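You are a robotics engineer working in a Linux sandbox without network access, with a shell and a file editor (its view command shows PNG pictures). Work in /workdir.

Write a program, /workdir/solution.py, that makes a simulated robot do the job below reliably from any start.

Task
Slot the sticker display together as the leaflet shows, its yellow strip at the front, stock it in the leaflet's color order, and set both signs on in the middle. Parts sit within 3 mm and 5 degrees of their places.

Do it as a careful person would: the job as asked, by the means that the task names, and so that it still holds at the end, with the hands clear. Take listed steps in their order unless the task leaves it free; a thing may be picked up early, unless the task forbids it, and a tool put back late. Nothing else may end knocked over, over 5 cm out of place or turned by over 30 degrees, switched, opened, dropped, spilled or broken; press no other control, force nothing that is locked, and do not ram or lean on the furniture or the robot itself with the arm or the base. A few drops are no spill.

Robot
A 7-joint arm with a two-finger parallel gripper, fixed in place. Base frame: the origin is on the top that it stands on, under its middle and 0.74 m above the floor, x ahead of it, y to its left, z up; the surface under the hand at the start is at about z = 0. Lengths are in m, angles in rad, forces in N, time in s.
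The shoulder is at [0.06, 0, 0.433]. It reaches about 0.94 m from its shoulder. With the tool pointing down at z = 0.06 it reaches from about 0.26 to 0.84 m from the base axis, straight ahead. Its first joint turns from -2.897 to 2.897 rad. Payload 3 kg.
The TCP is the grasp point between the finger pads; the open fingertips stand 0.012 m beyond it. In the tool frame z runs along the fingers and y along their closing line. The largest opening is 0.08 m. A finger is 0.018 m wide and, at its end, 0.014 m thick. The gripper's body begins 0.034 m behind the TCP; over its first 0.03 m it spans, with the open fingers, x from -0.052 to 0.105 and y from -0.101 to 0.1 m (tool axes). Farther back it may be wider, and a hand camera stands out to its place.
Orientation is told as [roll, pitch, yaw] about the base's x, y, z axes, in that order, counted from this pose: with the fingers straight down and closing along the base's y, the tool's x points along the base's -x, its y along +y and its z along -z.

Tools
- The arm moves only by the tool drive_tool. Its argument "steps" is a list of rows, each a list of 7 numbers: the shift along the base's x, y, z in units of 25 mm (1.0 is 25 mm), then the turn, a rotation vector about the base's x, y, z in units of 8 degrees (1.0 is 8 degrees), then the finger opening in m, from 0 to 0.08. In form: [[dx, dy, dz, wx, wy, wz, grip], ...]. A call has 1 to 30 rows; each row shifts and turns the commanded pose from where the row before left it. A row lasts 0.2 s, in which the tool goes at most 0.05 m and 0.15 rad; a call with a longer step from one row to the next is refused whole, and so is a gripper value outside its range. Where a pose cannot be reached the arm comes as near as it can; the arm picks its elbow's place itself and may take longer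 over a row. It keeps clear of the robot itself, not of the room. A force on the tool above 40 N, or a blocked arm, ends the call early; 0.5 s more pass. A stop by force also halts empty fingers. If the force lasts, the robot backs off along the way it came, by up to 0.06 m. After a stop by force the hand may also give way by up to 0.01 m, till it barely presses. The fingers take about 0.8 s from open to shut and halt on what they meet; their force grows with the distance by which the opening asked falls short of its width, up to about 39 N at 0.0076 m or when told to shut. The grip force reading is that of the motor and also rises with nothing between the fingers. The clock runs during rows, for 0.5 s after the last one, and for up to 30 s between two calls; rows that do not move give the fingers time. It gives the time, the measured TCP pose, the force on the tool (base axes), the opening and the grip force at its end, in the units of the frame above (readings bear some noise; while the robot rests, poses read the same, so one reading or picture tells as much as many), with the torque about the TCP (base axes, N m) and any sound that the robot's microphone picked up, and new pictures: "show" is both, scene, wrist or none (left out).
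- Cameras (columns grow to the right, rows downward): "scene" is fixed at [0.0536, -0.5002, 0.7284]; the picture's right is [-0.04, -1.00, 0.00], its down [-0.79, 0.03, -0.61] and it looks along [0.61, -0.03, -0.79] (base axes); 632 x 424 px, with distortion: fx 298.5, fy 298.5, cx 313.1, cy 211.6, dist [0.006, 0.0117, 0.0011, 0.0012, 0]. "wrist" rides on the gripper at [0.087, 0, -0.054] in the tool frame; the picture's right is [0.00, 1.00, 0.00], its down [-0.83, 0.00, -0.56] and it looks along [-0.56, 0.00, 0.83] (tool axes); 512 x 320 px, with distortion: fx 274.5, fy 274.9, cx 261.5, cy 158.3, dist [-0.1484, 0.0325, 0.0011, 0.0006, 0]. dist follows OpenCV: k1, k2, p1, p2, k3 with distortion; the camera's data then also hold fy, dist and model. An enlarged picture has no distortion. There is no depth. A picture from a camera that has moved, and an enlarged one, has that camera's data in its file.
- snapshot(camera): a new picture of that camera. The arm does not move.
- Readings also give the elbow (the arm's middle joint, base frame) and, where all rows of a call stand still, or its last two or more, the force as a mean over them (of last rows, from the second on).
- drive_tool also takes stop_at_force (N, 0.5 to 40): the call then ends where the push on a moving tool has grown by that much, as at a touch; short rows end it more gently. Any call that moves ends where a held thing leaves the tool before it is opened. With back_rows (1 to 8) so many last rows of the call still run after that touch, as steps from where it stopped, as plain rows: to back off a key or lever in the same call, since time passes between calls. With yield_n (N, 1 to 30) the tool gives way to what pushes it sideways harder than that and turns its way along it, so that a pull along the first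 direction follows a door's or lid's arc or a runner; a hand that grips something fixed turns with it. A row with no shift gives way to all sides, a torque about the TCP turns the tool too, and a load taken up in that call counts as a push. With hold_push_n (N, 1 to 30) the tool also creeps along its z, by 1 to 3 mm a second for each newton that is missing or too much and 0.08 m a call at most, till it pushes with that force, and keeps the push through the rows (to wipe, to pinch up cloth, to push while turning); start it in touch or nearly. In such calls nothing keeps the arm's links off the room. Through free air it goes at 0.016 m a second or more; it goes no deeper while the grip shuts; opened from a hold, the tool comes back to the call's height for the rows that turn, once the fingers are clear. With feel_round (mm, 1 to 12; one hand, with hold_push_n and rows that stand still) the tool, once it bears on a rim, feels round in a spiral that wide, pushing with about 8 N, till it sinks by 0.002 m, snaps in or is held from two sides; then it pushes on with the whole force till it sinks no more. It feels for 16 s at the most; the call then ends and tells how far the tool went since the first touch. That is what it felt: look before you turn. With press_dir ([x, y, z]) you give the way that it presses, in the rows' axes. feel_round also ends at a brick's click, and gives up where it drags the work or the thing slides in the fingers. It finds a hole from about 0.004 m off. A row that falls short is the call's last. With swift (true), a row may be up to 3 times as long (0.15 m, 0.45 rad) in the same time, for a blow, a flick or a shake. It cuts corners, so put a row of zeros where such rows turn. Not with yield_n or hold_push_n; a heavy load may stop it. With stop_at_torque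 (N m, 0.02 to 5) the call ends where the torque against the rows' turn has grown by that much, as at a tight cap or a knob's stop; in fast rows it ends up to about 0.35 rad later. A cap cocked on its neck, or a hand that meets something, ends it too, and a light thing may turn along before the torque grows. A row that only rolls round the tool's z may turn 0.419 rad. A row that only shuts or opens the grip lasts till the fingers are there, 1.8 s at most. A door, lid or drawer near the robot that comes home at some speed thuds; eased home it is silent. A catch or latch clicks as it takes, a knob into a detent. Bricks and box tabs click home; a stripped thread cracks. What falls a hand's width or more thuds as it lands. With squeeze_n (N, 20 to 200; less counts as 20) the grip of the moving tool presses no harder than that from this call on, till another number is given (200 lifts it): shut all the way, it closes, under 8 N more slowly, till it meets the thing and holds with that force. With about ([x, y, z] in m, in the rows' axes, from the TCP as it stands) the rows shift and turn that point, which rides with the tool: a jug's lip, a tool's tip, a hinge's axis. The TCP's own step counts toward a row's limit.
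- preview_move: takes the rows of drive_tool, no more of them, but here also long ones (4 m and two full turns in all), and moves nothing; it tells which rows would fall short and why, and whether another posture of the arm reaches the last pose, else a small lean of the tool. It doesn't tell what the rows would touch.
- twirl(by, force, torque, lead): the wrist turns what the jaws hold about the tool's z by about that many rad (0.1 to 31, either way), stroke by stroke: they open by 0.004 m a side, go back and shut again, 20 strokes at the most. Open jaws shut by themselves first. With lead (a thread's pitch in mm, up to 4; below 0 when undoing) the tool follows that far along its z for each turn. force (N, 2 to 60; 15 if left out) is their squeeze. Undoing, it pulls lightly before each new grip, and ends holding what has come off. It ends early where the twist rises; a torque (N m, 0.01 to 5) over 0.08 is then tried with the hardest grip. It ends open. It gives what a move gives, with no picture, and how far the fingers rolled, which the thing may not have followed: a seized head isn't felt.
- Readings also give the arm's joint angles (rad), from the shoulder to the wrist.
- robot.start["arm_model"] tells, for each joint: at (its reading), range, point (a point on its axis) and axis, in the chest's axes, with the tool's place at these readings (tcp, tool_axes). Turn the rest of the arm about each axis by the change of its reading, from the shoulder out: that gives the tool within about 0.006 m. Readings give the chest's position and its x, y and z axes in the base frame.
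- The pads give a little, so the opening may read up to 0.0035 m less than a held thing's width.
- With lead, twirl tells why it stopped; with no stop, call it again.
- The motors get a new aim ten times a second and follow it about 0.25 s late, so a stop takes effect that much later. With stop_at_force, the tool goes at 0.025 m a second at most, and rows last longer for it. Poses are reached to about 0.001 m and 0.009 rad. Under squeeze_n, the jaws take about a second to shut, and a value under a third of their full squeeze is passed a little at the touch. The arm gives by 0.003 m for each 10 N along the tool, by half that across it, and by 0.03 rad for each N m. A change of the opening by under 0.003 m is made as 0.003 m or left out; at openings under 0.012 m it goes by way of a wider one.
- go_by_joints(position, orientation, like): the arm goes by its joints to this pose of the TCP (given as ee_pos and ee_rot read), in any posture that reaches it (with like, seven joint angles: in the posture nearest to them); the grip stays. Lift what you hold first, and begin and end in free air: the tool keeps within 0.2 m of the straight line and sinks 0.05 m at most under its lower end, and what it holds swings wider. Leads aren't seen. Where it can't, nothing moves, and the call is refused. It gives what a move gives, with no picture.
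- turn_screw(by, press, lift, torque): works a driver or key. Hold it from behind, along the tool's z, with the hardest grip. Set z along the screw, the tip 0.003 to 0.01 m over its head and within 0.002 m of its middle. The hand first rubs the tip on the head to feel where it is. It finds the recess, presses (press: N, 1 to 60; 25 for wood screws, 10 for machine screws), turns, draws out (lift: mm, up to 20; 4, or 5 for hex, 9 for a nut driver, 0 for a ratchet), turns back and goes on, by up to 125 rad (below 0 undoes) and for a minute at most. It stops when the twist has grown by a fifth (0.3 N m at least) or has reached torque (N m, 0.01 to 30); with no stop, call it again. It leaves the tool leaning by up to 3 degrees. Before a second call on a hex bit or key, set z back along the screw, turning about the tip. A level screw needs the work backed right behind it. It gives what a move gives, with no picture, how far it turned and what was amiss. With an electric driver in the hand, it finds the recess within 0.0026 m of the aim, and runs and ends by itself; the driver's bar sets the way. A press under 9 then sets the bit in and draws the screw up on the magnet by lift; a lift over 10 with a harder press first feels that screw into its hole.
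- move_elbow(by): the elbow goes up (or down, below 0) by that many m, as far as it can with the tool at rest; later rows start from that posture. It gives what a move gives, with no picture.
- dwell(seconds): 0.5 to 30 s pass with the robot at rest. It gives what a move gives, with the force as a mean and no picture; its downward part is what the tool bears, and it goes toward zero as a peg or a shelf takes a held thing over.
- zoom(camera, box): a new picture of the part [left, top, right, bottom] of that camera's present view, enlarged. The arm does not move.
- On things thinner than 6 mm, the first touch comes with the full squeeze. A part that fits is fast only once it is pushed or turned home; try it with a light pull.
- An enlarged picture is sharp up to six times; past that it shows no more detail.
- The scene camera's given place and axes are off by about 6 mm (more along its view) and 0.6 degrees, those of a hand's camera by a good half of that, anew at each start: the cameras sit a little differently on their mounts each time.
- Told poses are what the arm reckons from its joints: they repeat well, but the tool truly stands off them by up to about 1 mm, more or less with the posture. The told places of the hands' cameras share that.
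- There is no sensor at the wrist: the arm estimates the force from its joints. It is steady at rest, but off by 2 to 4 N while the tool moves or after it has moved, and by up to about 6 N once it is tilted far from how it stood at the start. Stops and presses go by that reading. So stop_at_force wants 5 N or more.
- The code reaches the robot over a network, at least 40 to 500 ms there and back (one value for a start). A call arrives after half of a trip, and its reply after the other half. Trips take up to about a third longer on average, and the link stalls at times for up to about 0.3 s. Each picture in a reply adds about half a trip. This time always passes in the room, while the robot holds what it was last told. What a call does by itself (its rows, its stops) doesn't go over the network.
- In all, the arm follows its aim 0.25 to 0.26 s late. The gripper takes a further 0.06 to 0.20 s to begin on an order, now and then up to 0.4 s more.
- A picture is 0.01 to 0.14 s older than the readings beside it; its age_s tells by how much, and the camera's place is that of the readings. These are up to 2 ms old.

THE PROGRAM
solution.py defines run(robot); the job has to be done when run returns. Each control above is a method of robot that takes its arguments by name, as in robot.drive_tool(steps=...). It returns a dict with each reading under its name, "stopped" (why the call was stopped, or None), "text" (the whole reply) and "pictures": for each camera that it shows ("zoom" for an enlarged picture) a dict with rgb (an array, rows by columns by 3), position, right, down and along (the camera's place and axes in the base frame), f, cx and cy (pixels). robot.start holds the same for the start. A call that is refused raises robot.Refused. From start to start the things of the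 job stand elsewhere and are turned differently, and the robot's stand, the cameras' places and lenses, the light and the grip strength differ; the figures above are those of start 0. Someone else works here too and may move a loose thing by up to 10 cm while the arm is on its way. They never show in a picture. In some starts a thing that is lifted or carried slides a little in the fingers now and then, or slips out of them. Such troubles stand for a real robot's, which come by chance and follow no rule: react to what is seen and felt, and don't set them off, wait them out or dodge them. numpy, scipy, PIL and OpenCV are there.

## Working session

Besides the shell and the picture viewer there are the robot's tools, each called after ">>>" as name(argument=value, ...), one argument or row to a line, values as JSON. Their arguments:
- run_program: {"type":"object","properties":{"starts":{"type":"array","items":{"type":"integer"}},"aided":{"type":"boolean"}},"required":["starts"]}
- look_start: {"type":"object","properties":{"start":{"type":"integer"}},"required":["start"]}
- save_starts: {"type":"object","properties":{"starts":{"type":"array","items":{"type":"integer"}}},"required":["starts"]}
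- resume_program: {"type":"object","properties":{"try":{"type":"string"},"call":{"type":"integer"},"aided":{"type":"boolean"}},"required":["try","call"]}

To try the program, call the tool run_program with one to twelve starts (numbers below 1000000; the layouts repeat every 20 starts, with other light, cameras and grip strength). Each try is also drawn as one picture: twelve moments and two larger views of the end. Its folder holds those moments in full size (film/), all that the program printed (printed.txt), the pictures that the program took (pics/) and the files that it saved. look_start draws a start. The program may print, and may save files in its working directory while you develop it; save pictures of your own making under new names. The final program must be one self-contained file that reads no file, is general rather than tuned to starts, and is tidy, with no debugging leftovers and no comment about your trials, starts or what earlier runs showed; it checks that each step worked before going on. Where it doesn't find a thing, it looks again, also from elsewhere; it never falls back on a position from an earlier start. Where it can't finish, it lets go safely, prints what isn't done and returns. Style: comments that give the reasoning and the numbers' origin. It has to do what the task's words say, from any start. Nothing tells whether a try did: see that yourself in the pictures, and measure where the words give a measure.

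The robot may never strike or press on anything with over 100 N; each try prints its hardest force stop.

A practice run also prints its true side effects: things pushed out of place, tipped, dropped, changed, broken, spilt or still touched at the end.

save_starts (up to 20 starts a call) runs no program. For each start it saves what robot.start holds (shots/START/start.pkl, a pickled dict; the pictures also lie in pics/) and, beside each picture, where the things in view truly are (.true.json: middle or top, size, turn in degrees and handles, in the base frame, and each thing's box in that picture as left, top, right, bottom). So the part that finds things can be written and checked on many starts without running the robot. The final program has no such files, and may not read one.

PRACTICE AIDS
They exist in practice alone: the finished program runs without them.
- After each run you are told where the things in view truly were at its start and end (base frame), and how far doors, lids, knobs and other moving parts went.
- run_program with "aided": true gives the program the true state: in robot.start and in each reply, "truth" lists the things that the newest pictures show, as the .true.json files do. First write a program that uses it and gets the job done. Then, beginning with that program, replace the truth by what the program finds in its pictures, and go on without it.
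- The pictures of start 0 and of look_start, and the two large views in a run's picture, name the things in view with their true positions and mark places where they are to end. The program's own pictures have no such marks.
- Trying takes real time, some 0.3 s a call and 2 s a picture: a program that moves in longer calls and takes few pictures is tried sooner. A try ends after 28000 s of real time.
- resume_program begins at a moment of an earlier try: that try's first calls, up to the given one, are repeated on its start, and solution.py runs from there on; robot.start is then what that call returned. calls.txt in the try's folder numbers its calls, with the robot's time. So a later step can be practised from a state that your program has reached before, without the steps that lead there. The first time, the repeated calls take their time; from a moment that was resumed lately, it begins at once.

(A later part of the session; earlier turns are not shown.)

```bash
cd /workdir && cat src/60_job*
```

```text
# ----------------------------------------------------------------------------
# The job
# ----------------------------------------------------------------------------

TOUCH = 6           # N; the force reading wanders by up to 4 while the arm moves
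SEATED = 0.004      # half the shortest way in (a slot's 8 mm): a part that touches lower than this is home
SLID = 0.0075       # one that stops twice this low, past all rims, is home too: it has slid down between the pads
PATIENCE = 3800     # s, five times what the job takes


class Job(Bench):
    def __init__(self, robot):
        super().__init__(robot)
        self.structure, self.stock, (self.small_sign, header) = frame_parts(), boxes(), signs()
        self.small_sign.carrier, header.carrier = self.structure[4], self.structure[7]
        self.sequence = self.structure + [self.small_sign, *self.stock.values(), header]
        self.parts = list(self.sequence)

    # ---- keeping track

    def refit(self, part, view):
        """Brings a resting part's pose up to date, if the view bears that out. Returns the merit."""
        before = part.pose
        merit = refine(part, [view], self.backdrop(part), inverse(part.pose) @ frame(part.middle),
                       [0.002, 0.002, 0, 0, 0, 0.03], [0.008, 0.008, 0, 0, 0, 0.12])
        part.pose = part.pose if merit > GOOD else before
        return merit

    def track(self, part, view, exactly=True):
        """Checks a resting part against a view. Returns whether it is there, or None if the view can't tell."""
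        if not view.shows(view.project(apply(part.pose, part.shape.corners))).any():
            return None
        match, seen = agreement(part, [view], self.backdrop(part))
        if seen < 0.4:
            return None
        if match > 0.4 and not exactly or self.refit(part, view) > GOOD:
            return True
        return None if match > (0 if exactly else -0.2) else False      # from afar, blur mixes its colours

    def notice(self, view):
        """Checks the loose parts against a view: someone may have moved one, out of sight or into it."""
        for part in self.parts:
            if part.pose is None or part.placed or part is self.held:
                continue
            distance = np.linalg.norm((part.middle - self.arm.pose[:3, 3])[:2])
            there = self.track(part, view, distance < 0.13)
            # If it has been missed from here before, and was found after all, this view misleads.
            if there is False and np.linalg.norm(view.pose[:3, 3] - part.missed_from) > 0.04:
                part.missed_from = view.pose[:3, 3]
                self.lose(part)
            elif there is None and distance < 0.25:
                if (np.linalg.norm(self.stray_colour(part, [view]) - part.middle, axis=1) < 0.13).sum() > 100:
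                    self.seek(part, [view], SURE, part.stances[:1])
        for part in self.parts:
            if part.pose is None:
                self.seek(part, [view], SURE)
        self.bare.add(view, self.things())

    def make_out(self, part, views):
        """Whether these views show the part for sure, or a close look at the two largest patches of its colour."""
        if self.seek(part, views, SURE):
            return True
        spots = self.stray_colour(part, views)
        for _ in range(2):
            if len(spots) < 10:
                break
            some = spots[::1 + len(spots) // 200]
            company = np.linalg.norm(some[:, None] - some, axis=2) < 0.04
            spot = some[company[company.sum(1).argmax()]].mean(0)
            if self.study(part, spot):
                return True
            spots = spots[np.linalg.norm(spots - spot, axis=1) > 0.08]
        return False

    def find(self, part):
        """Looks round where the part was last seen, then all over the mat."""
        part.may_lie = True
        for azimuth in (0, 120, 240) if part.last_seen is not None else ():
            view = self.look_at(part.last_seen, heading(part.last_seen) / DEG + azimuth, 75, 0.38)
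            if view and self.make_out(part, [view]):
                return
        part.last_seen = None
        if not any(self.make_out(part, self.sweep(turned)) for turned in (0, 60)):
            raise Trouble(f"the {part.name} was not found")

    def sight_display(self, view=None):
        """Refits the base together with what is on it, as the arm's reckoning differs from pose to pose.
        Returns False if it had to be searched for."""
        group = [self.base] + [part for part in self.parts if part.placed]
        seats = [inverse(self.base.pose) @ thing.pose for thing in group]

        def fits(view):
            spread = [0.0015, 0.0015, 0.0005, 0.0005, 0.0005, 0.005]
            return fit(group, [view], self.backdrop(*group), self.base.pose, spread, (5, 3, 2, 2))[0] > 0.5

        if view and fits(view):
            return True
        for azimuth in (90, 30, 150):
            view = self.look_at(self.base.middle, self.facing + azimuth, 70, 0.4)
            if view and fits(view):
                return False
            floor, resting = within(self.base.middle, 0.25, lambda points: self.level), stance(self.base.shape, UPRIGHT)
            merit, pose = search(self.base, [view] if view else [], self.backdrop(*group), [resting], floor)
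            if merit > LIKELY:
                for thing, seat in zip(group, seats):
                    thing.pose = levelled(pose, self.base.pose[2, 3]) @ seat
                if fits(view):
                    return False
        raise Trouble("the display is not where it was")

    def sight_held(self, view):
        """Finds how the part sits in the fingers: it can slide and swivel between the pads, but little else."""
        part = self.held
        merit = refine(part, [view], self.backdrop(part), self.grasp,
                       [0.001, 0.0002, 0.0005, 0.003, 0.008, 0.003], [0.005, 0.0002, 0.005, 0.003, 0.08, 0.003],
                       [shift(z=-drop * MM) @ part.pose for drop in (5, 10, 15)] + part.slides
                       + [self.arm.pose @ turn(EY, swivel * DEG) @ inverse(self.grasp) for swivel in (-5, 5)])
        self.grasp = inverse(part.pose) @ self.arm.pose
        return merit

    def inspect(self, part, views):
        """Whether the views bear out that the part is in its place."""
        before = part.pose
        near, far = [0.001, 0.0007, 0.0005, 0.005, 0.005, 0.01], [0.005, 0.002, 0.005, 0.05, 0.05, 0.03]
        if refine(part, views, self.backdrop(part), frame(part.shape.middle), near, far, part.slides) < GOOD:
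            part.pose = before
            return False
        if not part.telltales:      # with its notches or holes the wrong way, it would not have gone down
            self.tell_from_twin(part, views)
        return self.sits_right(part)

    def confirm(self, part, went_well):
        """Checks a part that has just been let go. The view from above may mislead,
        so it is enough only for a part that went straight in."""
        place, views = self.nearest_place(part), []
        seat = inverse(self.base.pose) @ shift(z=place[2, 3] - part.pose[2, 3]) @ part.pose
        for azimuth in (None, 50, 130):
            view = self.snap() if azimuth is None else self.look_at(part.middle, self.facing + azimuth, 56, 0.26)
            if view and self.sight_display(view):
                views.append(view)
                part.pose = self.base.pose @ seat
                if (went_well or azimuth) and self.inspect(part, views):
                    return True
        part.in_doubt = True
        return False

    def places(self, part):
        """The poses in which the part is in its place."""
        place = self.base.pose @ shift(*np.array(part.place) * MM)
        if part.carrier and part.carrier.placed:    # a rail has some play in its notches
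            place = place @ shift(y=apply(inverse(place), apply(part.carrier.pose, part.carrier.shape.size[2] * EZ))[1])
        return [place @ turn(EZ, angle * DEG) for angle in part.turns]

    def nearest_place(self, part):
        return min(self.places(part), key=lambda place: apart(place, part.pose)[1])

    def sits_right(self, part):
        """The task allows 3 mm and 5 degrees; a fifth of that is kept for the error of the measure."""
        middle = frame(part.shape.middle)
        distance, angle = apart(self.nearest_place(part) @ middle, part.pose @ middle)
        return distance < 0.0024 and angle < 4 * DEG

    # ---- choosing what to do

    def parking(self, part, rests, needed):
        """Stops on bare mat. If the part has to make room for some hands, it may stay at those that do so."""
        def appeal(spots):
            """Easy reach, room for the hand beside the display and the leaflet, and not by the table's front edge."""
            on_base = apply(inverse(self.base.pose), spots)
            to_leaflet = distances_to_blocks(apply(inverse(self.leaflet.pose), spots), self.leaflet.shape.bounds)
            cost = (3 * np.maximum(0, abs(np.linalg.norm(spots, axis=1) - 0.56) - 0.12)
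                    + np.maximum(0, 0.21 - np.linalg.norm(on_base, axis=1)) + 2 * np.maximum(0, 0.11 - to_leaflet)
                    + 2 * np.maximum(0, -0.07 - on_base[:, 1]))
            if needed:
                nearest = np.min([np.linalg.norm((spots - tool[:3, 3])[:, :2], axis=1) for tool, _ in needed], axis=0)
                cost += 2.5 * np.maximum(0, 0.17 - nearest)
            return -0.2 * cost

        def makes_room(pose):
            points = apply(pose, part.shape.skin[::8])
            return all(distances_to_blocks(apply(inverse(tool), points), hand_blocks(gap)).min() > 0.015
                       and distances_to_wrist(points, tool).min() > 0.01 for tool, gap in needed)

        return [Stop(pose, 0.4 - 10 * merit + 0.5 * apart(pose, part.pose)[0],
                     CARRY_PRICE * (k > 0) if needed is not None and makes_room(pose) else np.inf)
                for k, resting in enumerate(rests)
                for pose, merit in self.bare.free_poses(part.shape, resting, self.things(part), appeal)]

    def in_holders(self, part):
        """Stops on end in the empty holders, for a fallen plate. It is put there leaning, so it settles a known way."""
        ways = [[turn(EZ, yaw) @ turn(axis, share * part.prop_lean * DEG) @ stance(part.shape, on_end)
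                 for share in (0.4, 1)] for yaw, axis, on_end in itertools.product((0, np.pi), (EX, -EX), ON_END)]
        # The sides' holders stand behind the display, where a plate that topples would be out of reach.
        return [Stop(other.holder.pose @ put, 0.5 if other.prop_lean else 3 * CARRY_PRICE, np.inf, "holder",
                     inverse(put) @ settled) for other in self.parts
                for put, settled in ways if other.holder in self.holders and (other.placed or other is part)]

    def plan(self, part, needed=None, pinned=()):
        """The next carry toward getting the part to its place, or only out of the way of some needed hands.
        It may be that of a neighbour that has to make room first. None if there is no way."""
        grasps = part.grasps
        if self.held:
            grasps = [self.held_by._replace(tool=self.grasp, width=self.held_gap + 0.001, roll=0)]
        stops = [Stop(place, 0, 0, "home") for place in self.places(part)] if needed is None else []
        carry = stops and Chains(self, part, grasps, stops, []).first_carry()
        if carry and carry.price < 2 * CARRY_PRICE:     # no longer chain can be cheaper
            return carry
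        stops += self.parking(part, [UPRIGHT] if part.upright else part.rests, needed)
        if part.prop_lean and not part.upright and needed is None:
            stops += self.in_holders(part)
        carry = self.first_of_chain(part, grasps, stops, needed, pinned)
        # Makeshifts are for what has fallen. Rather than use one on a standing box, the hand finds a way round it.
        in_the_way = needed is not None and part in self.stock.values()
        if carry or self.held or part.upright and (in_the_way or not part.may_lie):
            return carry
        if part.upright and (carry := self.first_of_chain(part, grasps + rolled(grasps), stops, needed, pinned)):
            return carry
        # No grasp fits it squarely as it leans there. Let go on bare mat, it will lie flat.
        # If it is propped up, the fingertips may reach lower than it does.
        raised = shift(z=np.clip(part.bottom - self.level, 0, 0.015))
        stops = [stop._replace(kind="dump", pose=raised @ stop.pose)
                 for stop in self.parking(part, [frame(axes=part.pose[:3, :3])], needed or [])]
        grasps = rough_grasps(part, self.floor(part.middle), self.base.pose[:3, 0])
        return self.first_of_chain(part, grasps, stops, needed, pinned)

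    def foresee(self, part):
        """Notes whether the finished frame would leave the hand less than 5 mm to spare at this part."""
        poses = {other: other.pose for other in self.parts if other is not part}
        for other in poses:
            other.pose = self.places(other)[0] if other in self.structure else None
        carry = part.pose is not None and self.plan(part, [], pinned=self.structure)
        part.shut_in = not (carry and carry.room > 0.005)
        for other, pose in poses.items():
            other.pose = pose

    def next_carry(self, wanted):
        """A sign that would be shut in is fetched out after the steps, once no part of the frame is in the way."""
        sign = self.small_sign
        early = sign.shut_in and sign.pose is not None and wanted in self.structure[2:] and self.plan(sign, [])
        return early if early and early.part not in self.structure else self.plan(wanted)

    def first_of_chain(self, part, grasps, stops, needed, pinned):
        """Pinned parts stay where they are: they wait for this one, or can't be moved."""
        pinned = [*pinned, part]
        while grasps and stops:
            loose = [] if self.held or len(pinned) > 3 else [p for p in self.parts if not (p.placed or p in pinned)]
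            carry = Chains(self, part, grasps, stops, loose).first_carry()
            if not carry or not carry.blockers:
                return carry
            if first := self.plan(carry.blockers[0], (needed or []) + carry.hands, pinned):
                return first
            pinned.append(carry.blockers[0])
        return None

    # ---- taking and putting

    @contextlib.contextmanager
    def trying(self, part, grasp):
        """If a step toward this grasp goes wrong, the part gets a close look, and later plans shun the like."""
        tool = grasp.over(part.pose)
        try:
            yield
        except Trouble:
            self.mishaps.append(tool)
            part.in_doubt = True
            raise

    def make_sure_of(self, part):
        if part.pose is not None and part.in_doubt:
            spot = part.middle
            if np.linalg.norm(spot - self.base.middle) < 0.15:      # what went wrong there may have moved the display
                self.sight_display()
            if not self.study(part, spot):
                part.last_seen = spot
        if part.pose is None:
            self.find(part)
        if part.in_doubt and not self.study(part, part.middle):
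            raise Trouble(f"the {part.name} could not be made out")

    def approach(self, wanted):
        """Looks from above the grasp till the plan stands, and returns its first carry.
        None if the part turns out to be in its place."""
        self.unwind()
        for attempt in range(7):
            for part in self.parts:
                # What has gone from sight may now stand in the hand's way.
                if part is wanted or part.pose is None and part.last_seen is not None:
                    self.make_sure_of(part)
            if self.sits_right(wanted):
                return None
            carry = self.next_carry(wanted)
            if carry is None:
                wanted.in_doubt = True
                raise Trouble(f"there is no way to grip the {wanted.name}")
            if carry.part.in_doubt:
                self.make_sure_of(carry.part)
                continue
            over = self.aloft(carry.grasp.over(carry.part.pose, 0.02))
            distance, angle = apart(self.arm.pose, over)
            self.arm.grip = carry.opening
            if attempt and distance < 0.03 and angle < 0.3:
                return carry
            with self.trying(carry.part, carry.grasp):
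                self.travel(over)
            self.notice(self.snap())
        raise Trouble(f"the {wanted.name} does not keep still")

    def close_in(self, part, grasp):
        """Comes down till the fingertips are just over the part, and looks once more."""
        near = grasp.over(part.pose, 0.02)
        wary = {} if part.upright else {"pace": 0.005, "stop_at_force": 2 * TOUCH}      # its pose is less sure
        with self.trying(part, grasp):
            self.move(self.column(near, (self.arm.pose - near)[2, 3])[::-1] + [near], **{"pace": 0.03, **wary})
        view = self.snap()
        if agreement(part, [view], self.backdrop(part))[1] > 0.4 and self.refit(part, view) < POOR:
            part.in_doubt = True
        distance, angle = apart(near, grasp.over(part.pose, 0.02))
        if part.in_doubt or distance > 0.004 or angle > 4 * DEG:
            raise Trouble("it is not where it was seen")

    def take(self, part, grasp):
        """Grips the part and lifts it."""
        arm, tool = self.arm, grasp.over(part.pose)
        with self.trying(part, grasp):
            self.move([grasp.over(part.pose, 0.015), shift(z=grasp.feel) @ tool], pace=0.005, stop_at_force=2 * TOUCH)
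            if grasp.feel:
                arm.follow([shift(z=-grasp.feel) @ tool], pace=0.001, stop_at_force=TOUCH)
            arm.set_grip(0.0, squeeze_n=200 if part.firm else 20)       # no limit, or the least that the gripper offers
            if not max(grasp.width - 0.0045, 0.0006) < arm.gap < grasp.width + 0.002:
                raise Trouble(f"the fingers closed to {arm.gap / MM:.0f} mm")
        # The pads centre the part and square it; the rest of the hand's error stays in the grasp.
        self.grasp = grasp.tool @ twist(untwist(inverse(tool) @ arm.pose) * [1, 0, 1, 0, 1, 0])
        self.held, self.held_by, self.held_gap, self.taken_from = part, grasp, arm.gap, part.pose
        part.shut_in = False
        self.move(self.column(arm.pose, 0.02), pace=0.008)
        # What stands by itself is better put back than carried with half the pads off it.
        if not (part.holder or part.carrier):
            self.sight_held(self.snap())
            if apart(self.grasp, grasp.tool)[0] > 0.007:
                self.set_down(self.taken_from, grasp.gap)
                raise Trouble("it slid in the fingers")

    def hover(self, pose):
        """Holds the part at this pose. Returns a view of what is below, and whether it shows the part for certain."""
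        arm, over = self.arm, pose @ self.grasp
        if np.linalg.norm((arm.pose - over)[:2, 3]) < 0.01 and apart(arm.pose, over)[1] < 0.2:
            self.move([shift(z=max(0, (over - arm.pose)[2, 3])) @ arm.commanded, over], pace=0.01)
        else:
            self.travel(over)
        view = self.snap()
        return view, self.sight_held(view) > POOR

    def beside(self, goal, offsets):
        """The goal, moved by these frames about its own origin and along the display's axes."""
        site = frame(goal[:3, 3], self.base.pose[:3, :3])
        return site @ offsets @ inverse(site) @ goal

    def lower(self, goal, way, aside=(0, 0, 0), landed_at=None):
        """Brings the held part down a way, so many mm aside, till it touches. If it has landed on something, it is
        lifted off that first. Returns how far it is above the goal."""
        lift, touched = ([], []) if landed_at is None else ([shift(z=0.002) @ self.arm.commanded], [landed_at / MM])
        path = self.beside(goal, shift(*np.multiply(aside, MM)) @ way.frames(touched)) @ self.grasp
        self.arm.follow([*lift, *path], pace=0.005, stop_at_force=TOUCH)
        self.check_hold()
        return (self.held.pose - goal)[2, 3]

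    def work_in(self, goal, way, slid=0.0):
        """The tightest fits leave 0.4 mm a side, and the arm's aim has steps of 1 mm. So a part that lands on a rim
        is tried a little to one side. Returns how far it stayed above the goal: at first, and in the end."""
        aside, nudges = np.zeros(3), [sign * nudge for nudge in way.nudges for sign in (1, -1)]
        first = height = self.lower(goal, way)
        # A stop where there is no rim may be the force reading's own doing.
        tries = [aside] * int(min(abs(height / MM - rim) for rim in way.rims) > 2.5) + nudges
        while height > SEATED and tries:
            before, nudge = height, tries.pop(0)
            height = self.lower(goal, way, aside + nudge, height)
            if height < before - 0.003:     # past one rim, on to the next
                aside, tries = aside + nudge, list(nudges)
            elif height < min(slid, (min(way.rims) - 2.5) * MM):
                return first, 0.0
        return first, height

    def insert(self, part, goal):
        """Brings the held part home, with a look before each round of tries. Returns whether it went straight in."""
        seat = inverse(self.base.pose) @ goal
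        for attempt in range(3):
            view, seen = self.hover(self.beside(self.base.pose @ seat, shift(z=0.012) @ part.way.frames()[0]))
            if not seen:
                raise Trouble("it is not seen in the fingers")
            if self.sight_display(view):
                first, last = self.work_in(self.nearest_place(part), part.way, SLID)
                if last <= SEATED:
                    return abs(first) < 0.0015 and not attempt
        self.mishaps.append(self.base.pose @ seat @ self.grasp)
        raise Trouble(f"the {part.name} does not go in")

    def set_down(self, goal, gap, way=STRAIGHT_DOWN):
        """Lowers the held part to a pose on the floor. It settles there, however it sat in the fingers."""
        part = self.held
        if not len(way.nudges):
            self.lower(goal, way)
        elif self.work_in(goal, way)[1] > SEATED:
            self.mishaps.append(goal @ self.grasp)
            raise Trouble("it does not go into the holder")
        self.let_go(gap)
        part.pose = goal

    def let_go(self, gap):
        leaving, self.held = self.held_by.leaving(self.held.pose), None
        self.arm.set_grip(gap)
        off = leaving @ self.arm.commanded
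        self.move([off] + self.column(off, 0.06), pace=0.015)

    def advance(self, wanted):
        """One carry toward getting this part into its place."""
        carry = self.approach(wanted)
        if carry is None:
            wanted.placed = True
            return
        part, grasp, goal, kind = carry.part, carry.grasp, carry.stop.pose, carry.stop.kind
        self.close_in(part, grasp)
        self.take(part, grasp)
        if kind == "home":
            went_well = self.insert(part, goal)
            self.let_go(grasp.gap)
            part.placed = self.confirm(part, went_well)
        else:
            view, seen = self.hover(shift(z=0.03) @ goal)
            self.notice(view)
            self.set_down(goal, grasp.gap, INTO_HOLDER if kind == "holder" else STRAIGHT_DOWN)
            part.in_doubt = kind != "mat" or not seen
            if kind == "dump":      # a setback, or it might go on for ever
                raise Trouble("it cannot be gripped squarely")

    def recover(self):
        """After a step that failed: leaves the hand empty and in free air."""
        arm = self.arm
        if not self.held:
            arm.set_grip(max(arm.grip, arm.gap + 0.008, 0.0122))
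        arm.follow(self.column(arm.commanded, (self.aloft(arm.pose) - arm.pose)[2, 3]), pace=0.015)
        self.check_hold()
        if self.held:
            carry = self.plan(self.held, needed=[])
            goal = carry.stop.pose if carry else self.taken_from
            self.travel(shift(z=0.03) @ goal @ self.grasp)
            self.held.in_doubt = True
            self.set_down(goal, max(self.held_gap + 0.01, 0.0122))

    def see_to(self, part):
        """Tries till the part is in its place, or ten tries have gone wrong."""
        reason, setbacks = "it does not sit right", 0
        for _ in range(20):
            if part.placed or setbacks == 10:
                break
            if self.arm.reading["time_s"] > PATIENCE:
                raise Trouble("the job takes too long")
            try:
                if self.held:
                    self.recover()
                self.advance(part)
            except Trouble as trouble:
                reason, setbacks = str(trouble), setbacks + 1
                with contextlib.suppress(Trouble):
                    self.recover()
        if not part.placed:
            print(f"The {part.name} is given up for now: {reason}.")

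    def review(self):
        """Looks the whole display over from two sides. A part in doubt gets views of its own."""
        views = [self.look_at(self.around(0, 0, 0.05), self.facing + azimuth, 56, 0.3) for azimuth in (55, 125)]
        views = [view for view in views if view and self.sight_display(view)]
        for part in self.parts:
            if part.placed and views and agreement(part, views, self.backdrop(part))[1] > 0.4:
                before = part.pose
                if self.inspect(part, views) or self.confirm(part, False):
                    continue
                if part in self.structure:      # the rest pins it by now
                    part.pose = before
                    print(f"The {part.name} may be out of its place.")
                else:
                    part.placed = False

    def prepare(self):
        """Finds everything, and lists the parts in the order of the leaflet's steps."""
        views = self.survey()
        self.find_parts(views)
        self.foresee(self.small_sign)
        order = self.read_leaflet()
        self.sequence[9:-1] = [assign(self.stock[order[row, column]], row, column)
                               for row in range(3) for column in (2, 1, 0)]

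    def assemble(self):
        for part in self.sequence:
            self.see_to(part)
            if part in self.structure and not part.placed:      # all that follows rests on it
                return
        self.review()
        for part in self.sequence:
            self.see_to(part)

    def withdraw(self):
        with contextlib.suppress(Trouble):
            self.recover()
            self.travel(self.aloft(self.arm.pose, 0.1))


def run(robot):
    job = Job(robot)
    try:
        job.prepare()
        job.assemble()
    except Trouble as trouble:
        print(f"Stopped: {trouble}.")
    job.withdraw()
    left = [part.name for part in job.sequence if not part.placed]
    print("Not in place: " + ", ".join(left) + "." if left else "The display is built, stocked and signed.")
```

```bash
cd /workdir && cat src/10_geometry.py src/20_kit.py
```

```text
"""Slots the sticker display together, stocks it in the leaflet's colour order and sets both signs on.

The hand camera surveys the mat and reads the leaflet. Each part is then carried to its place in the leaflet's
order, with a look before the grip, a look at it in the fingers, a way in by touch and a look at the result.
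What is in the hand's way, has fallen or has been moved is found and carried by the same means.
"""

import collections
import contextlib
import copy
import functools
import itertools

import cv2
import numpy as np
from scipy.ndimage import distance_transform_edt, maximum_filter1d
from scipy.optimize import linear_sum_assignment
from scipy.spatial import ConvexHull, KDTree
from scipy.spatial.transform import Rotation

MM = 0.001
DEG = np.pi / 180
EX, EY, EZ = np.eye(3)


# ----------------------------------------------------------------------------
# Frames: 4 x 4 matrices, metres
# ----------------------------------------------------------------------------

def frame(origin=(0, 0, 0), axes=None):
    T = np.eye(4)
    T[:3, 3] = origin
    if axes is not None:
        T[:3, :3] = axes
    return T


def shift(x=0.0, y=0.0, z=0.0):
    return frame((x, y, z))


def turn(axis, angle):
    return frame(axes=Rotation.from_rotvec(np.asarray(axis, float) * angle).as_matrix())


def twist(six):
    """The frame for a shift (three numbers) and a rotation vector (three more); or many at once."""
    six = np.array(six, float)
    T = np.zeros(six.shape[:-1] + (4, 4))
    T[..., :3, :3] = Rotation.from_rotvec(six[..., 3:].reshape(-1, 3)).as_matrix().reshape(T[..., :3, :3].shape)
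    T[..., :3, 3], T[..., 3, 3] = six[..., :3], 1
    return T


def untwist(T):
    return np.r_[T[:3, 3], Rotation.from_matrix(T[:3, :3]).as_rotvec()]


def inverse(T):
    # Not by the transpose: with that, rounding errors would treble at each refit of a pose.
    return np.linalg.inv(T)


def apply(T, points):
    return np.asarray(points, float) @ T[:3, :3].T + T[:3, 3]


def unit(v):
    v = np.asarray(v, float)
    return v / np.maximum(np.linalg.norm(v, axis=-1, keepdims=True), 1e-12)


def heading(v):
    return np.arctan2(v[1], v[0])


def levelled(T, z):
    """The frame set upright at this height; its place on the table and its heading stay."""
    return frame([*T[:2, 3], z]) @ turn(EZ, heading(T[:3, 0]))


def apart(A, B):
    """Distance and angle between two frames."""
    six = untwist(inverse(A) @ B)
    return np.linalg.norm(six[:3]), np.linalg.norm(six[3:])


def between(A, B, share):
    """The frame that share of the way from A to B, on a straight line and the short way round."""
    spin = Rotation.from_matrix(B[:3, :3] @ A[:3, :3].T).as_rotvec()
    return frame(A[:3, 3] + share * (B[:3, 3] - A[:3, 3]),
                 Rotation.from_rotvec(share * spin).as_matrix() @ A[:3, :3])


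def corners_of(low, high):
    return np.array(list(itertools.product(*zip(low, high))), float)


def distances_to_blocks(points, blocks):
    """From each point to the nearest block (low and high corner); zero if it lies inside."""
    outside = np.maximum(0, np.maximum(blocks[:, None, 0] - points, points - blocks[:, None, 1]))
    return np.sqrt((outside ** 2).sum(2).min(0))


def scatter(count, dimensions):
    """Evenly spread points in the unit square or cube (an additive recurrence: no grid, no clumps)."""
    root = 2.0
    for _ in range(20):
        root = (1 + root) ** (1 / (dimensions + 1))
    return (0.5 + np.outer(np.arange(count), root ** -np.arange(1, dimensions + 1.0))) % 1


class Shape:
    """A rigid thing in its own frame, built in millimetres and kept in metres.

    It has four descriptions: points along its edges and coloured specks on its faces (both
    are matched with pictures), convex solids (they hide what is behind them) and points on
    its skin (for clearances).
    """

    def __init__(self, colour, speck_area=4.0):
        self.colour = colour
        self.speck_area = speck_area
        self.edge_step = 0.4 * speck_area ** 0.5
        # One row per edge point: place, direction, the normals of the two faces that meet
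        # there, and the way to the brighter side where that is known.
        self.edges = np.zeros((0, 5, 3))
        self.specks = np.zeros((0, 2, 3))     # place and normal
        self.paints = np.zeros(0, "U8")       # each speck's colour
        self.solids = []
        self.skin = np.zeros((0, 3))
        self.vertices = np.zeros((0, 3))

    def edge(self, a, b, normal, other, bright=(0, 0, 0)):
        count = max(1, int(np.linalg.norm(b - a) / self.edge_step))
        rows = np.empty((count, 5, 3))
        rows[:, 0] = (a + np.outer((np.arange(count) + 0.5) / count, b - a)) * MM
        rows[:, 1:] = [unit(b - a), normal, other, bright]
        self.edges = np.concatenate([self.edges, rows])

    @staticmethod
    def within(outline, normal, points):
        flat = np.delete(np.eye(3), np.argmax(abs(normal)), axis=1)
        polygon = (outline @ flat).astype(np.float32)
        return np.array([cv2.pointPolygonTest(polygon, tuple(p), False) >= 0 for p in points @ flat], bool)

    def face(self, outline, normal):
        outline = np.array(outline)
        u = unit(outline[1] - outline[0]) if len(outline) == 4 else np.eye(3)[np.argmin(abs(normal))]
        axes = np.array([u, np.cross(normal, u)])
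        flat = (outline - outline[0]) @ axes.T
        size = np.ptp(flat, axis=0)
        points = outline[0] + (flat.min(0) + size * scatter(round(size.prod() / self.speck_area), 2)) @ axes
        points = points[self.within(outline, normal, points)]
        rows = np.stack([points * MM, np.tile(normal, (len(points), 1))], 1)
        self.specks = np.concatenate([self.specks, rows])
        self.paints = np.append(self.paints, [self.colour] * len(points))

    def solid(self, vertices):
        vertices, step = np.array(vertices, float), 2 * self.speck_area ** 0.5
        hull = ConvexHull(vertices)
        self.solids.append(np.unique(np.round(hull.equations, 6), axis=0) * [1, 1, 1, MM])
        self.vertices = np.concatenate([self.vertices, vertices * MM])
        points = [self.skin / MM, vertices]
        for triangle in vertices[hull.simplices]:
            a, b, c = min(itertools.permutations(triangle), key=lambda t: np.linalg.norm(t[2] - t[1]))
            for s in np.linspace(0, 1, int(np.linalg.norm(b - a) / step) + 2):
                p, q = a + s * (b - a), a + s * (c - a)
                points.append(np.linspace(p, q, int(np.linalg.norm(q - p) / step) + 2))
        points = np.concatenate(points)
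        _, first = np.unique(np.round(points / (0.7 * step)), axis=0, return_index=True)
        self.skin = np.concatenate([points[first], vertices]) * MM
        return self

    def prism(self, outline, low, high, axis):
        """Edges and faces of an anticlockwise outline drawn out along x (0), y (1) or z (2)."""
        u, v = np.delete(np.eye(3), axis, axis=0)
        w = np.eye(3)[axis]
        points = [a * u + b * v for a, b in outline]
        steps = [np.subtract(q, p) for p, q in zip(outline, outline[1:] + outline[:1])]
        normals = [unit(d[1] * u - d[0] * v) for d in steps]
        for i, p in enumerate(points):
            q = points[(i + 1) % len(points)]
            self.face([p + low * w, q + low * w, q + high * w, p + high * w], normals[i])
            self.edge(p + low * w, q + low * w, normals[i], -w)
            self.edge(p + high * w, q + high * w, normals[i], w)
            if normals[i] @ normals[i - 1] < 0.9:
                self.edge(p + low * w, p + high * w, normals[i], normals[i - 1])
        self.face([p + low * w for p in points], -w)
        self.face([p + high * w for p in points], w)
        return self

    def block(self, low, high):
        (x0, y0, z0), (x1, y1, z1) = low, high
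        return self.prism([(x0, y0), (x1, y0), (x1, y1), (x0, y1)], z0, z1, 2).solid(corners_of(low, high))

    def plate(self, lower, upper, thickness):
        """A sheet in the x-z plane between two profiles, both given from left to right."""
        self.prism(lower + upper[::-1], -thickness / 2, thickness / 2, 1)
        cuts = sorted({x for x, _ in lower + upper})
        for x0, x1 in zip(cuts, cuts[1:]):
            self.solid([(x, y, np.interp(x + nudge, *zip(*profile)))
                        for x, nudge in ((x0, 1e-6), (x1, -1e-6)) for profile in (lower, upper)
                        for y in (-thickness / 2, thickness / 2)])
        return self

    def mark(self, outline, normal, colour, brightness=0):
        """Print or a hole on a face. No colour: any will do. Its rim counts as an edge where the
        inside is known to be brighter (1) or darker (-1) than the outside."""
        outline = np.array(outline, float)
        on = np.nonzero((self.specks[:, 1] @ normal > 0.9)
                        & (abs((self.specks[:, 0] / MM - outline[0]) @ normal) < 0.5))[0]
        self.paints[on[self.within(outline, normal, self.specks[on, 0] / MM)]] = colour
        for a, b in zip(outline, np.roll(outline, -1, axis=0)) if brightness else ():
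            inward = np.cross(normal, unit(b - a))
            self.edge(a, b, normal, normal, brightness * inward * np.sign(inward @ (outline.mean(0) - a)))
        return self

    def colours(self):
        return [self.colour] + sorted(set(self.paints) - {self.colour, ""})

    def probes(self):
        return Probes(self)

    def corners(self):
        return corners_of(self.vertices.min(0), self.vertices.max(0))

    @property
    def bounds(self):
        """The one block that holds it."""
        return self.corners[None, [0, -1]]

    @property
    def size(self):
        return np.ptp(self.vertices, axis=0)

    @property
    def middle(self):
        return self.corners.mean(0)


class Probes:
    """Places at which a picture is asked about a shape: the specks, which should show their
    colour, and a halo 2 mm outside the edges, which should not where an edge is the outline."""

    def __init__(self, shape):
        specks, paints = shape.specks[shape.paints != ""], shape.paints[shape.paints != ""]
        halo = shape.edges[:, 0] + 2 * MM * unit(shape.edges[:, 2] + shape.edges[:, 3])
        hull = ConvexHull(shape.vertices).equations
        outer = ((halo @ hull[:, :3].T + hull[:, 3]).max(1) > MM) & ~shape.edges[:, 4].any(1)
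        self.place = np.r_[specks[:, 0], halo[outer]].astype(np.float32)
        self.normals = [np.r_[specks[:, 1], shape.edges[outer, k]].astype(np.float32) for k in (2, 3)]
        self.paint = np.r_[[shape.colours.index(paint) for paint in paints], [0] * outer.sum()]
        self.sign = np.r_[[1] * len(specks), [-1] * outer.sum()].astype(np.float32)
        # The halo counts as a band 3 mm wide.
        self.area = np.where(self.sign > 0, shape.speck_area, 3 * shape.edge_step).astype(np.float32) * MM ** 2

    def cover(self, eyes, pick=slice(None)):
        """The area that each probe stands for, as seen from each eye."""
        place = self.place[pick]
        first, second = (eyes @ n[pick].T - (place * n[pick]).sum(1) for n in self.normals)
        distance = np.sqrt((eyes ** 2).sum(1)[:, None] - 2 * eyes @ place.T + (place ** 2).sum(1))
        return self.area[pick] * np.where(self.sign[pick] > 0, np.maximum(first, 0) / distance, first * second < 0)


def oblong(centre, length, width, u=EX, v=EY):
    return [np.array(centre) + i * length / 2 * u + j * width / 2 * v
            for i, j in ((-1, -1), (1, -1), (1, 1), (-1, 1))]


def circle(centre, radius, u=EX, v=EY, count=20):
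    return [np.array(centre) + radius * (np.cos(a) * u + np.sin(a) * v)
            for a in np.arange(count) * 2 * np.pi / count]


# ----------------------------------------------------------------------------
# The kit. All sizes (mm) were measured in enlarged pictures of its parts.
# A part's frame sits under its middle, x along it, z up. The display's frame sits on the
# middle of the base's top, x to the right and y to the back as seen from the yellow strip.
# ----------------------------------------------------------------------------

# Brown is sought before orange, as it passes for orange more easily than the other way round.
BOX_COLOURS = ("red", "brown", "orange", "yellow", "green", "teal", "blue", "purple", "pink")
MAT_HEIGHT = 9
BASE_HEIGHT = 18
SIDE_X = 74.55                                # the two slots
SLOT_DEPTH = 8
PEG_Y = (-2.5, 22.0)                          # low step, high step
PEG_HEIGHT = 9
RAIL_Y = (-36.75, -12.25, 12.25, 36.75)       # the sides' notches; the last takes the back panel
RISE = 24                                     # from one tier to the next
BOX_PITCH = 47


def base_shape():
    shape = Shape("wood", 9.0).block((-100, -68, -BASE_HEIGHT), (100, 68, 0))
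    for x in (-SIDE_X, SIDE_X):
        shape.mark(oblong((x, 0, 0), 7.3, 101.1), EZ, "", -1)
    shape.mark(oblong((0, -59.55, 0.4), 150.1, 10.9), EZ, "", -1)
    return shape.mark(oblong((0, -59.55, 0.4), 146.9, 7.8), EZ, "yellow", 1)


def step_shape(height):
    shape = Shape("wood").block((-70.75, -11.85, 0), (70.75, 11.85, height))
    for x in (-45, 45):
        shape.mark(circle((x, 0, 0), 3.5), -EZ, "", -1).mark(circle((x, 0, height), 3.5), EZ, "", -1)
    return shape


def side_shape():
    upper = []
    for tier, x in enumerate(RAIL_Y):
        top, floor = 30 + RISE * tier, 19 + RISE * tier if tier < 3 else 79
        upper += [(x - 8, top)] if tier else [(-50, top - 3), (-47, top)]
        upper += [(x - 4.4, top), (x - 2.9, top - 1.5), (x - 2.9, floor), (x + 2.9, floor), (x + 2.9, top - 1.5)]
    upper += [(x + 4.4, top), (46, top), (50, top - 4)]
    return Shape("mint").plate([(-50, 2), (-48, 0), (48, 0), (50, 2)], upper, 6)


def rail_shape(height):
    half = [(69.6, 0), (71.1, 1.5), (71.1, height / 2), (77.9, height / 2), (77.9, 1.5), (79.4, 0),
            (86.5, 0), (89.5, 3)]
    upper = [(-89.5, height - 3), (-86.5, height), (86.5, height), (89.5, height - 3)]
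    return Shape("white").plate([(-x, z) for x, z in half[::-1]] + half, upper, 5)


def holder_shape(length):
    """The two bars between which a side or a rail stands on the mat."""
    shape = Shape("wood").solid(corners_of((-length / 2, 3.4, 0), (length / 2, 10, 10)))
    return shape.solid(corners_of((-length / 2, -10, 0), (length / 2, -3.4, 10)))


def box_shape(colour):
    shape = Shape(colour).block((-23, -8.5, 0), (23, 8.5, 64))
    for normal in (EY, -EY):
        # The white ring lies nearer the top, so it tells which end is up.
        shape.mark(circle(8.5 * normal + 41 * EZ, 17.5, EX, EZ), normal, "white", 1)
        shape.mark(circle(8.5 * normal + 41 * EZ, 11.5, EX, EZ), normal, "")
        shape.mark(oblong(8.5 * normal + 12 * EZ, 38, 8, EX, EZ), normal, "")
    return shape


def sign_shape(colour, leg, width, height, picture):
    """A board 3 mm thick on a forked foot."""
    shape = Shape(colour, width / 36).block((-width / 2, -1.5, leg + 3), (width / 2, 1.5, height))
    shape.prism([(-4.1, 0), (-2.9, 0), (-2.9, leg), (2.9, leg), (2.9, 0), (4.1, 0), (4.1, leg + 3), (-4.1, leg + 3)],
                -15, 15, 0)
    for y0, y1, z0 in ((-4.1, -2.9, 0), (2.9, 4.1, 0), (-2.9, 2.9, leg)):
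        shape.solid(corners_of((-15, y0, z0), (15, y1, leg + 3)))
    for normal in (EY, -EY):
        shape.mark(oblong(1.5 * normal + picture[0] * EZ, *picture[1:], EX, EZ), normal, "")
    return shape


PLAN_MIDDLE = np.array([151, 0, 44.7])    # the leaflet's view from above: where it is, and its scale
PLAN_SCALE = 0.45


def leaflet_shape():
    """An A3 sheet, with twelve drawings in three rows; it is read from its -y side."""
    shape = Shape("white", 36.0).block((-210, 0, 0), (210, 3, 297))
    for x, z in itertools.product((-151, -50, 50, 151), (45, 131, 217)):
        shape.mark(oblong((x, 0, z), 70, 54, EX, EZ), -EY, "")
    shape.mark(oblong(PLAN_MIDDLE, 200 * PLAN_SCALE, 136 * PLAN_SCALE, EX, EZ), -EY, "wood", -1)
    return shape.mark(oblong(PLAN_MIDDLE, 179 * PLAN_SCALE, 84 * PLAN_SCALE, EX, EZ), -EY, "")


def mat_shape():
    return Shape("mat", 100.0).block((-380, -180, -1), (380, 180, 0))


def table_shape():
    """The wood round the mat, in the mat's frame."""
    shape = Shape("wood", 1e5)
    for side in (-1, 1):
        shape.solid(corners_of((side * 378, -2000, -2), (side * 2000, 2000, -1)))
        shape.solid(corners_of((-2000, side * 178, -2), (2000, side * 2000, -1)))
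    return shape


def pedestal_shape():
    """The robot's own slab and column, in the base frame."""
    shape = Shape("black", 25.0).solid(corners_of((-215, -135, 0), (150, 225, 103)))
    return shape.solid(corners_of((-110, -90, 103), (130, 90, 300)))
```

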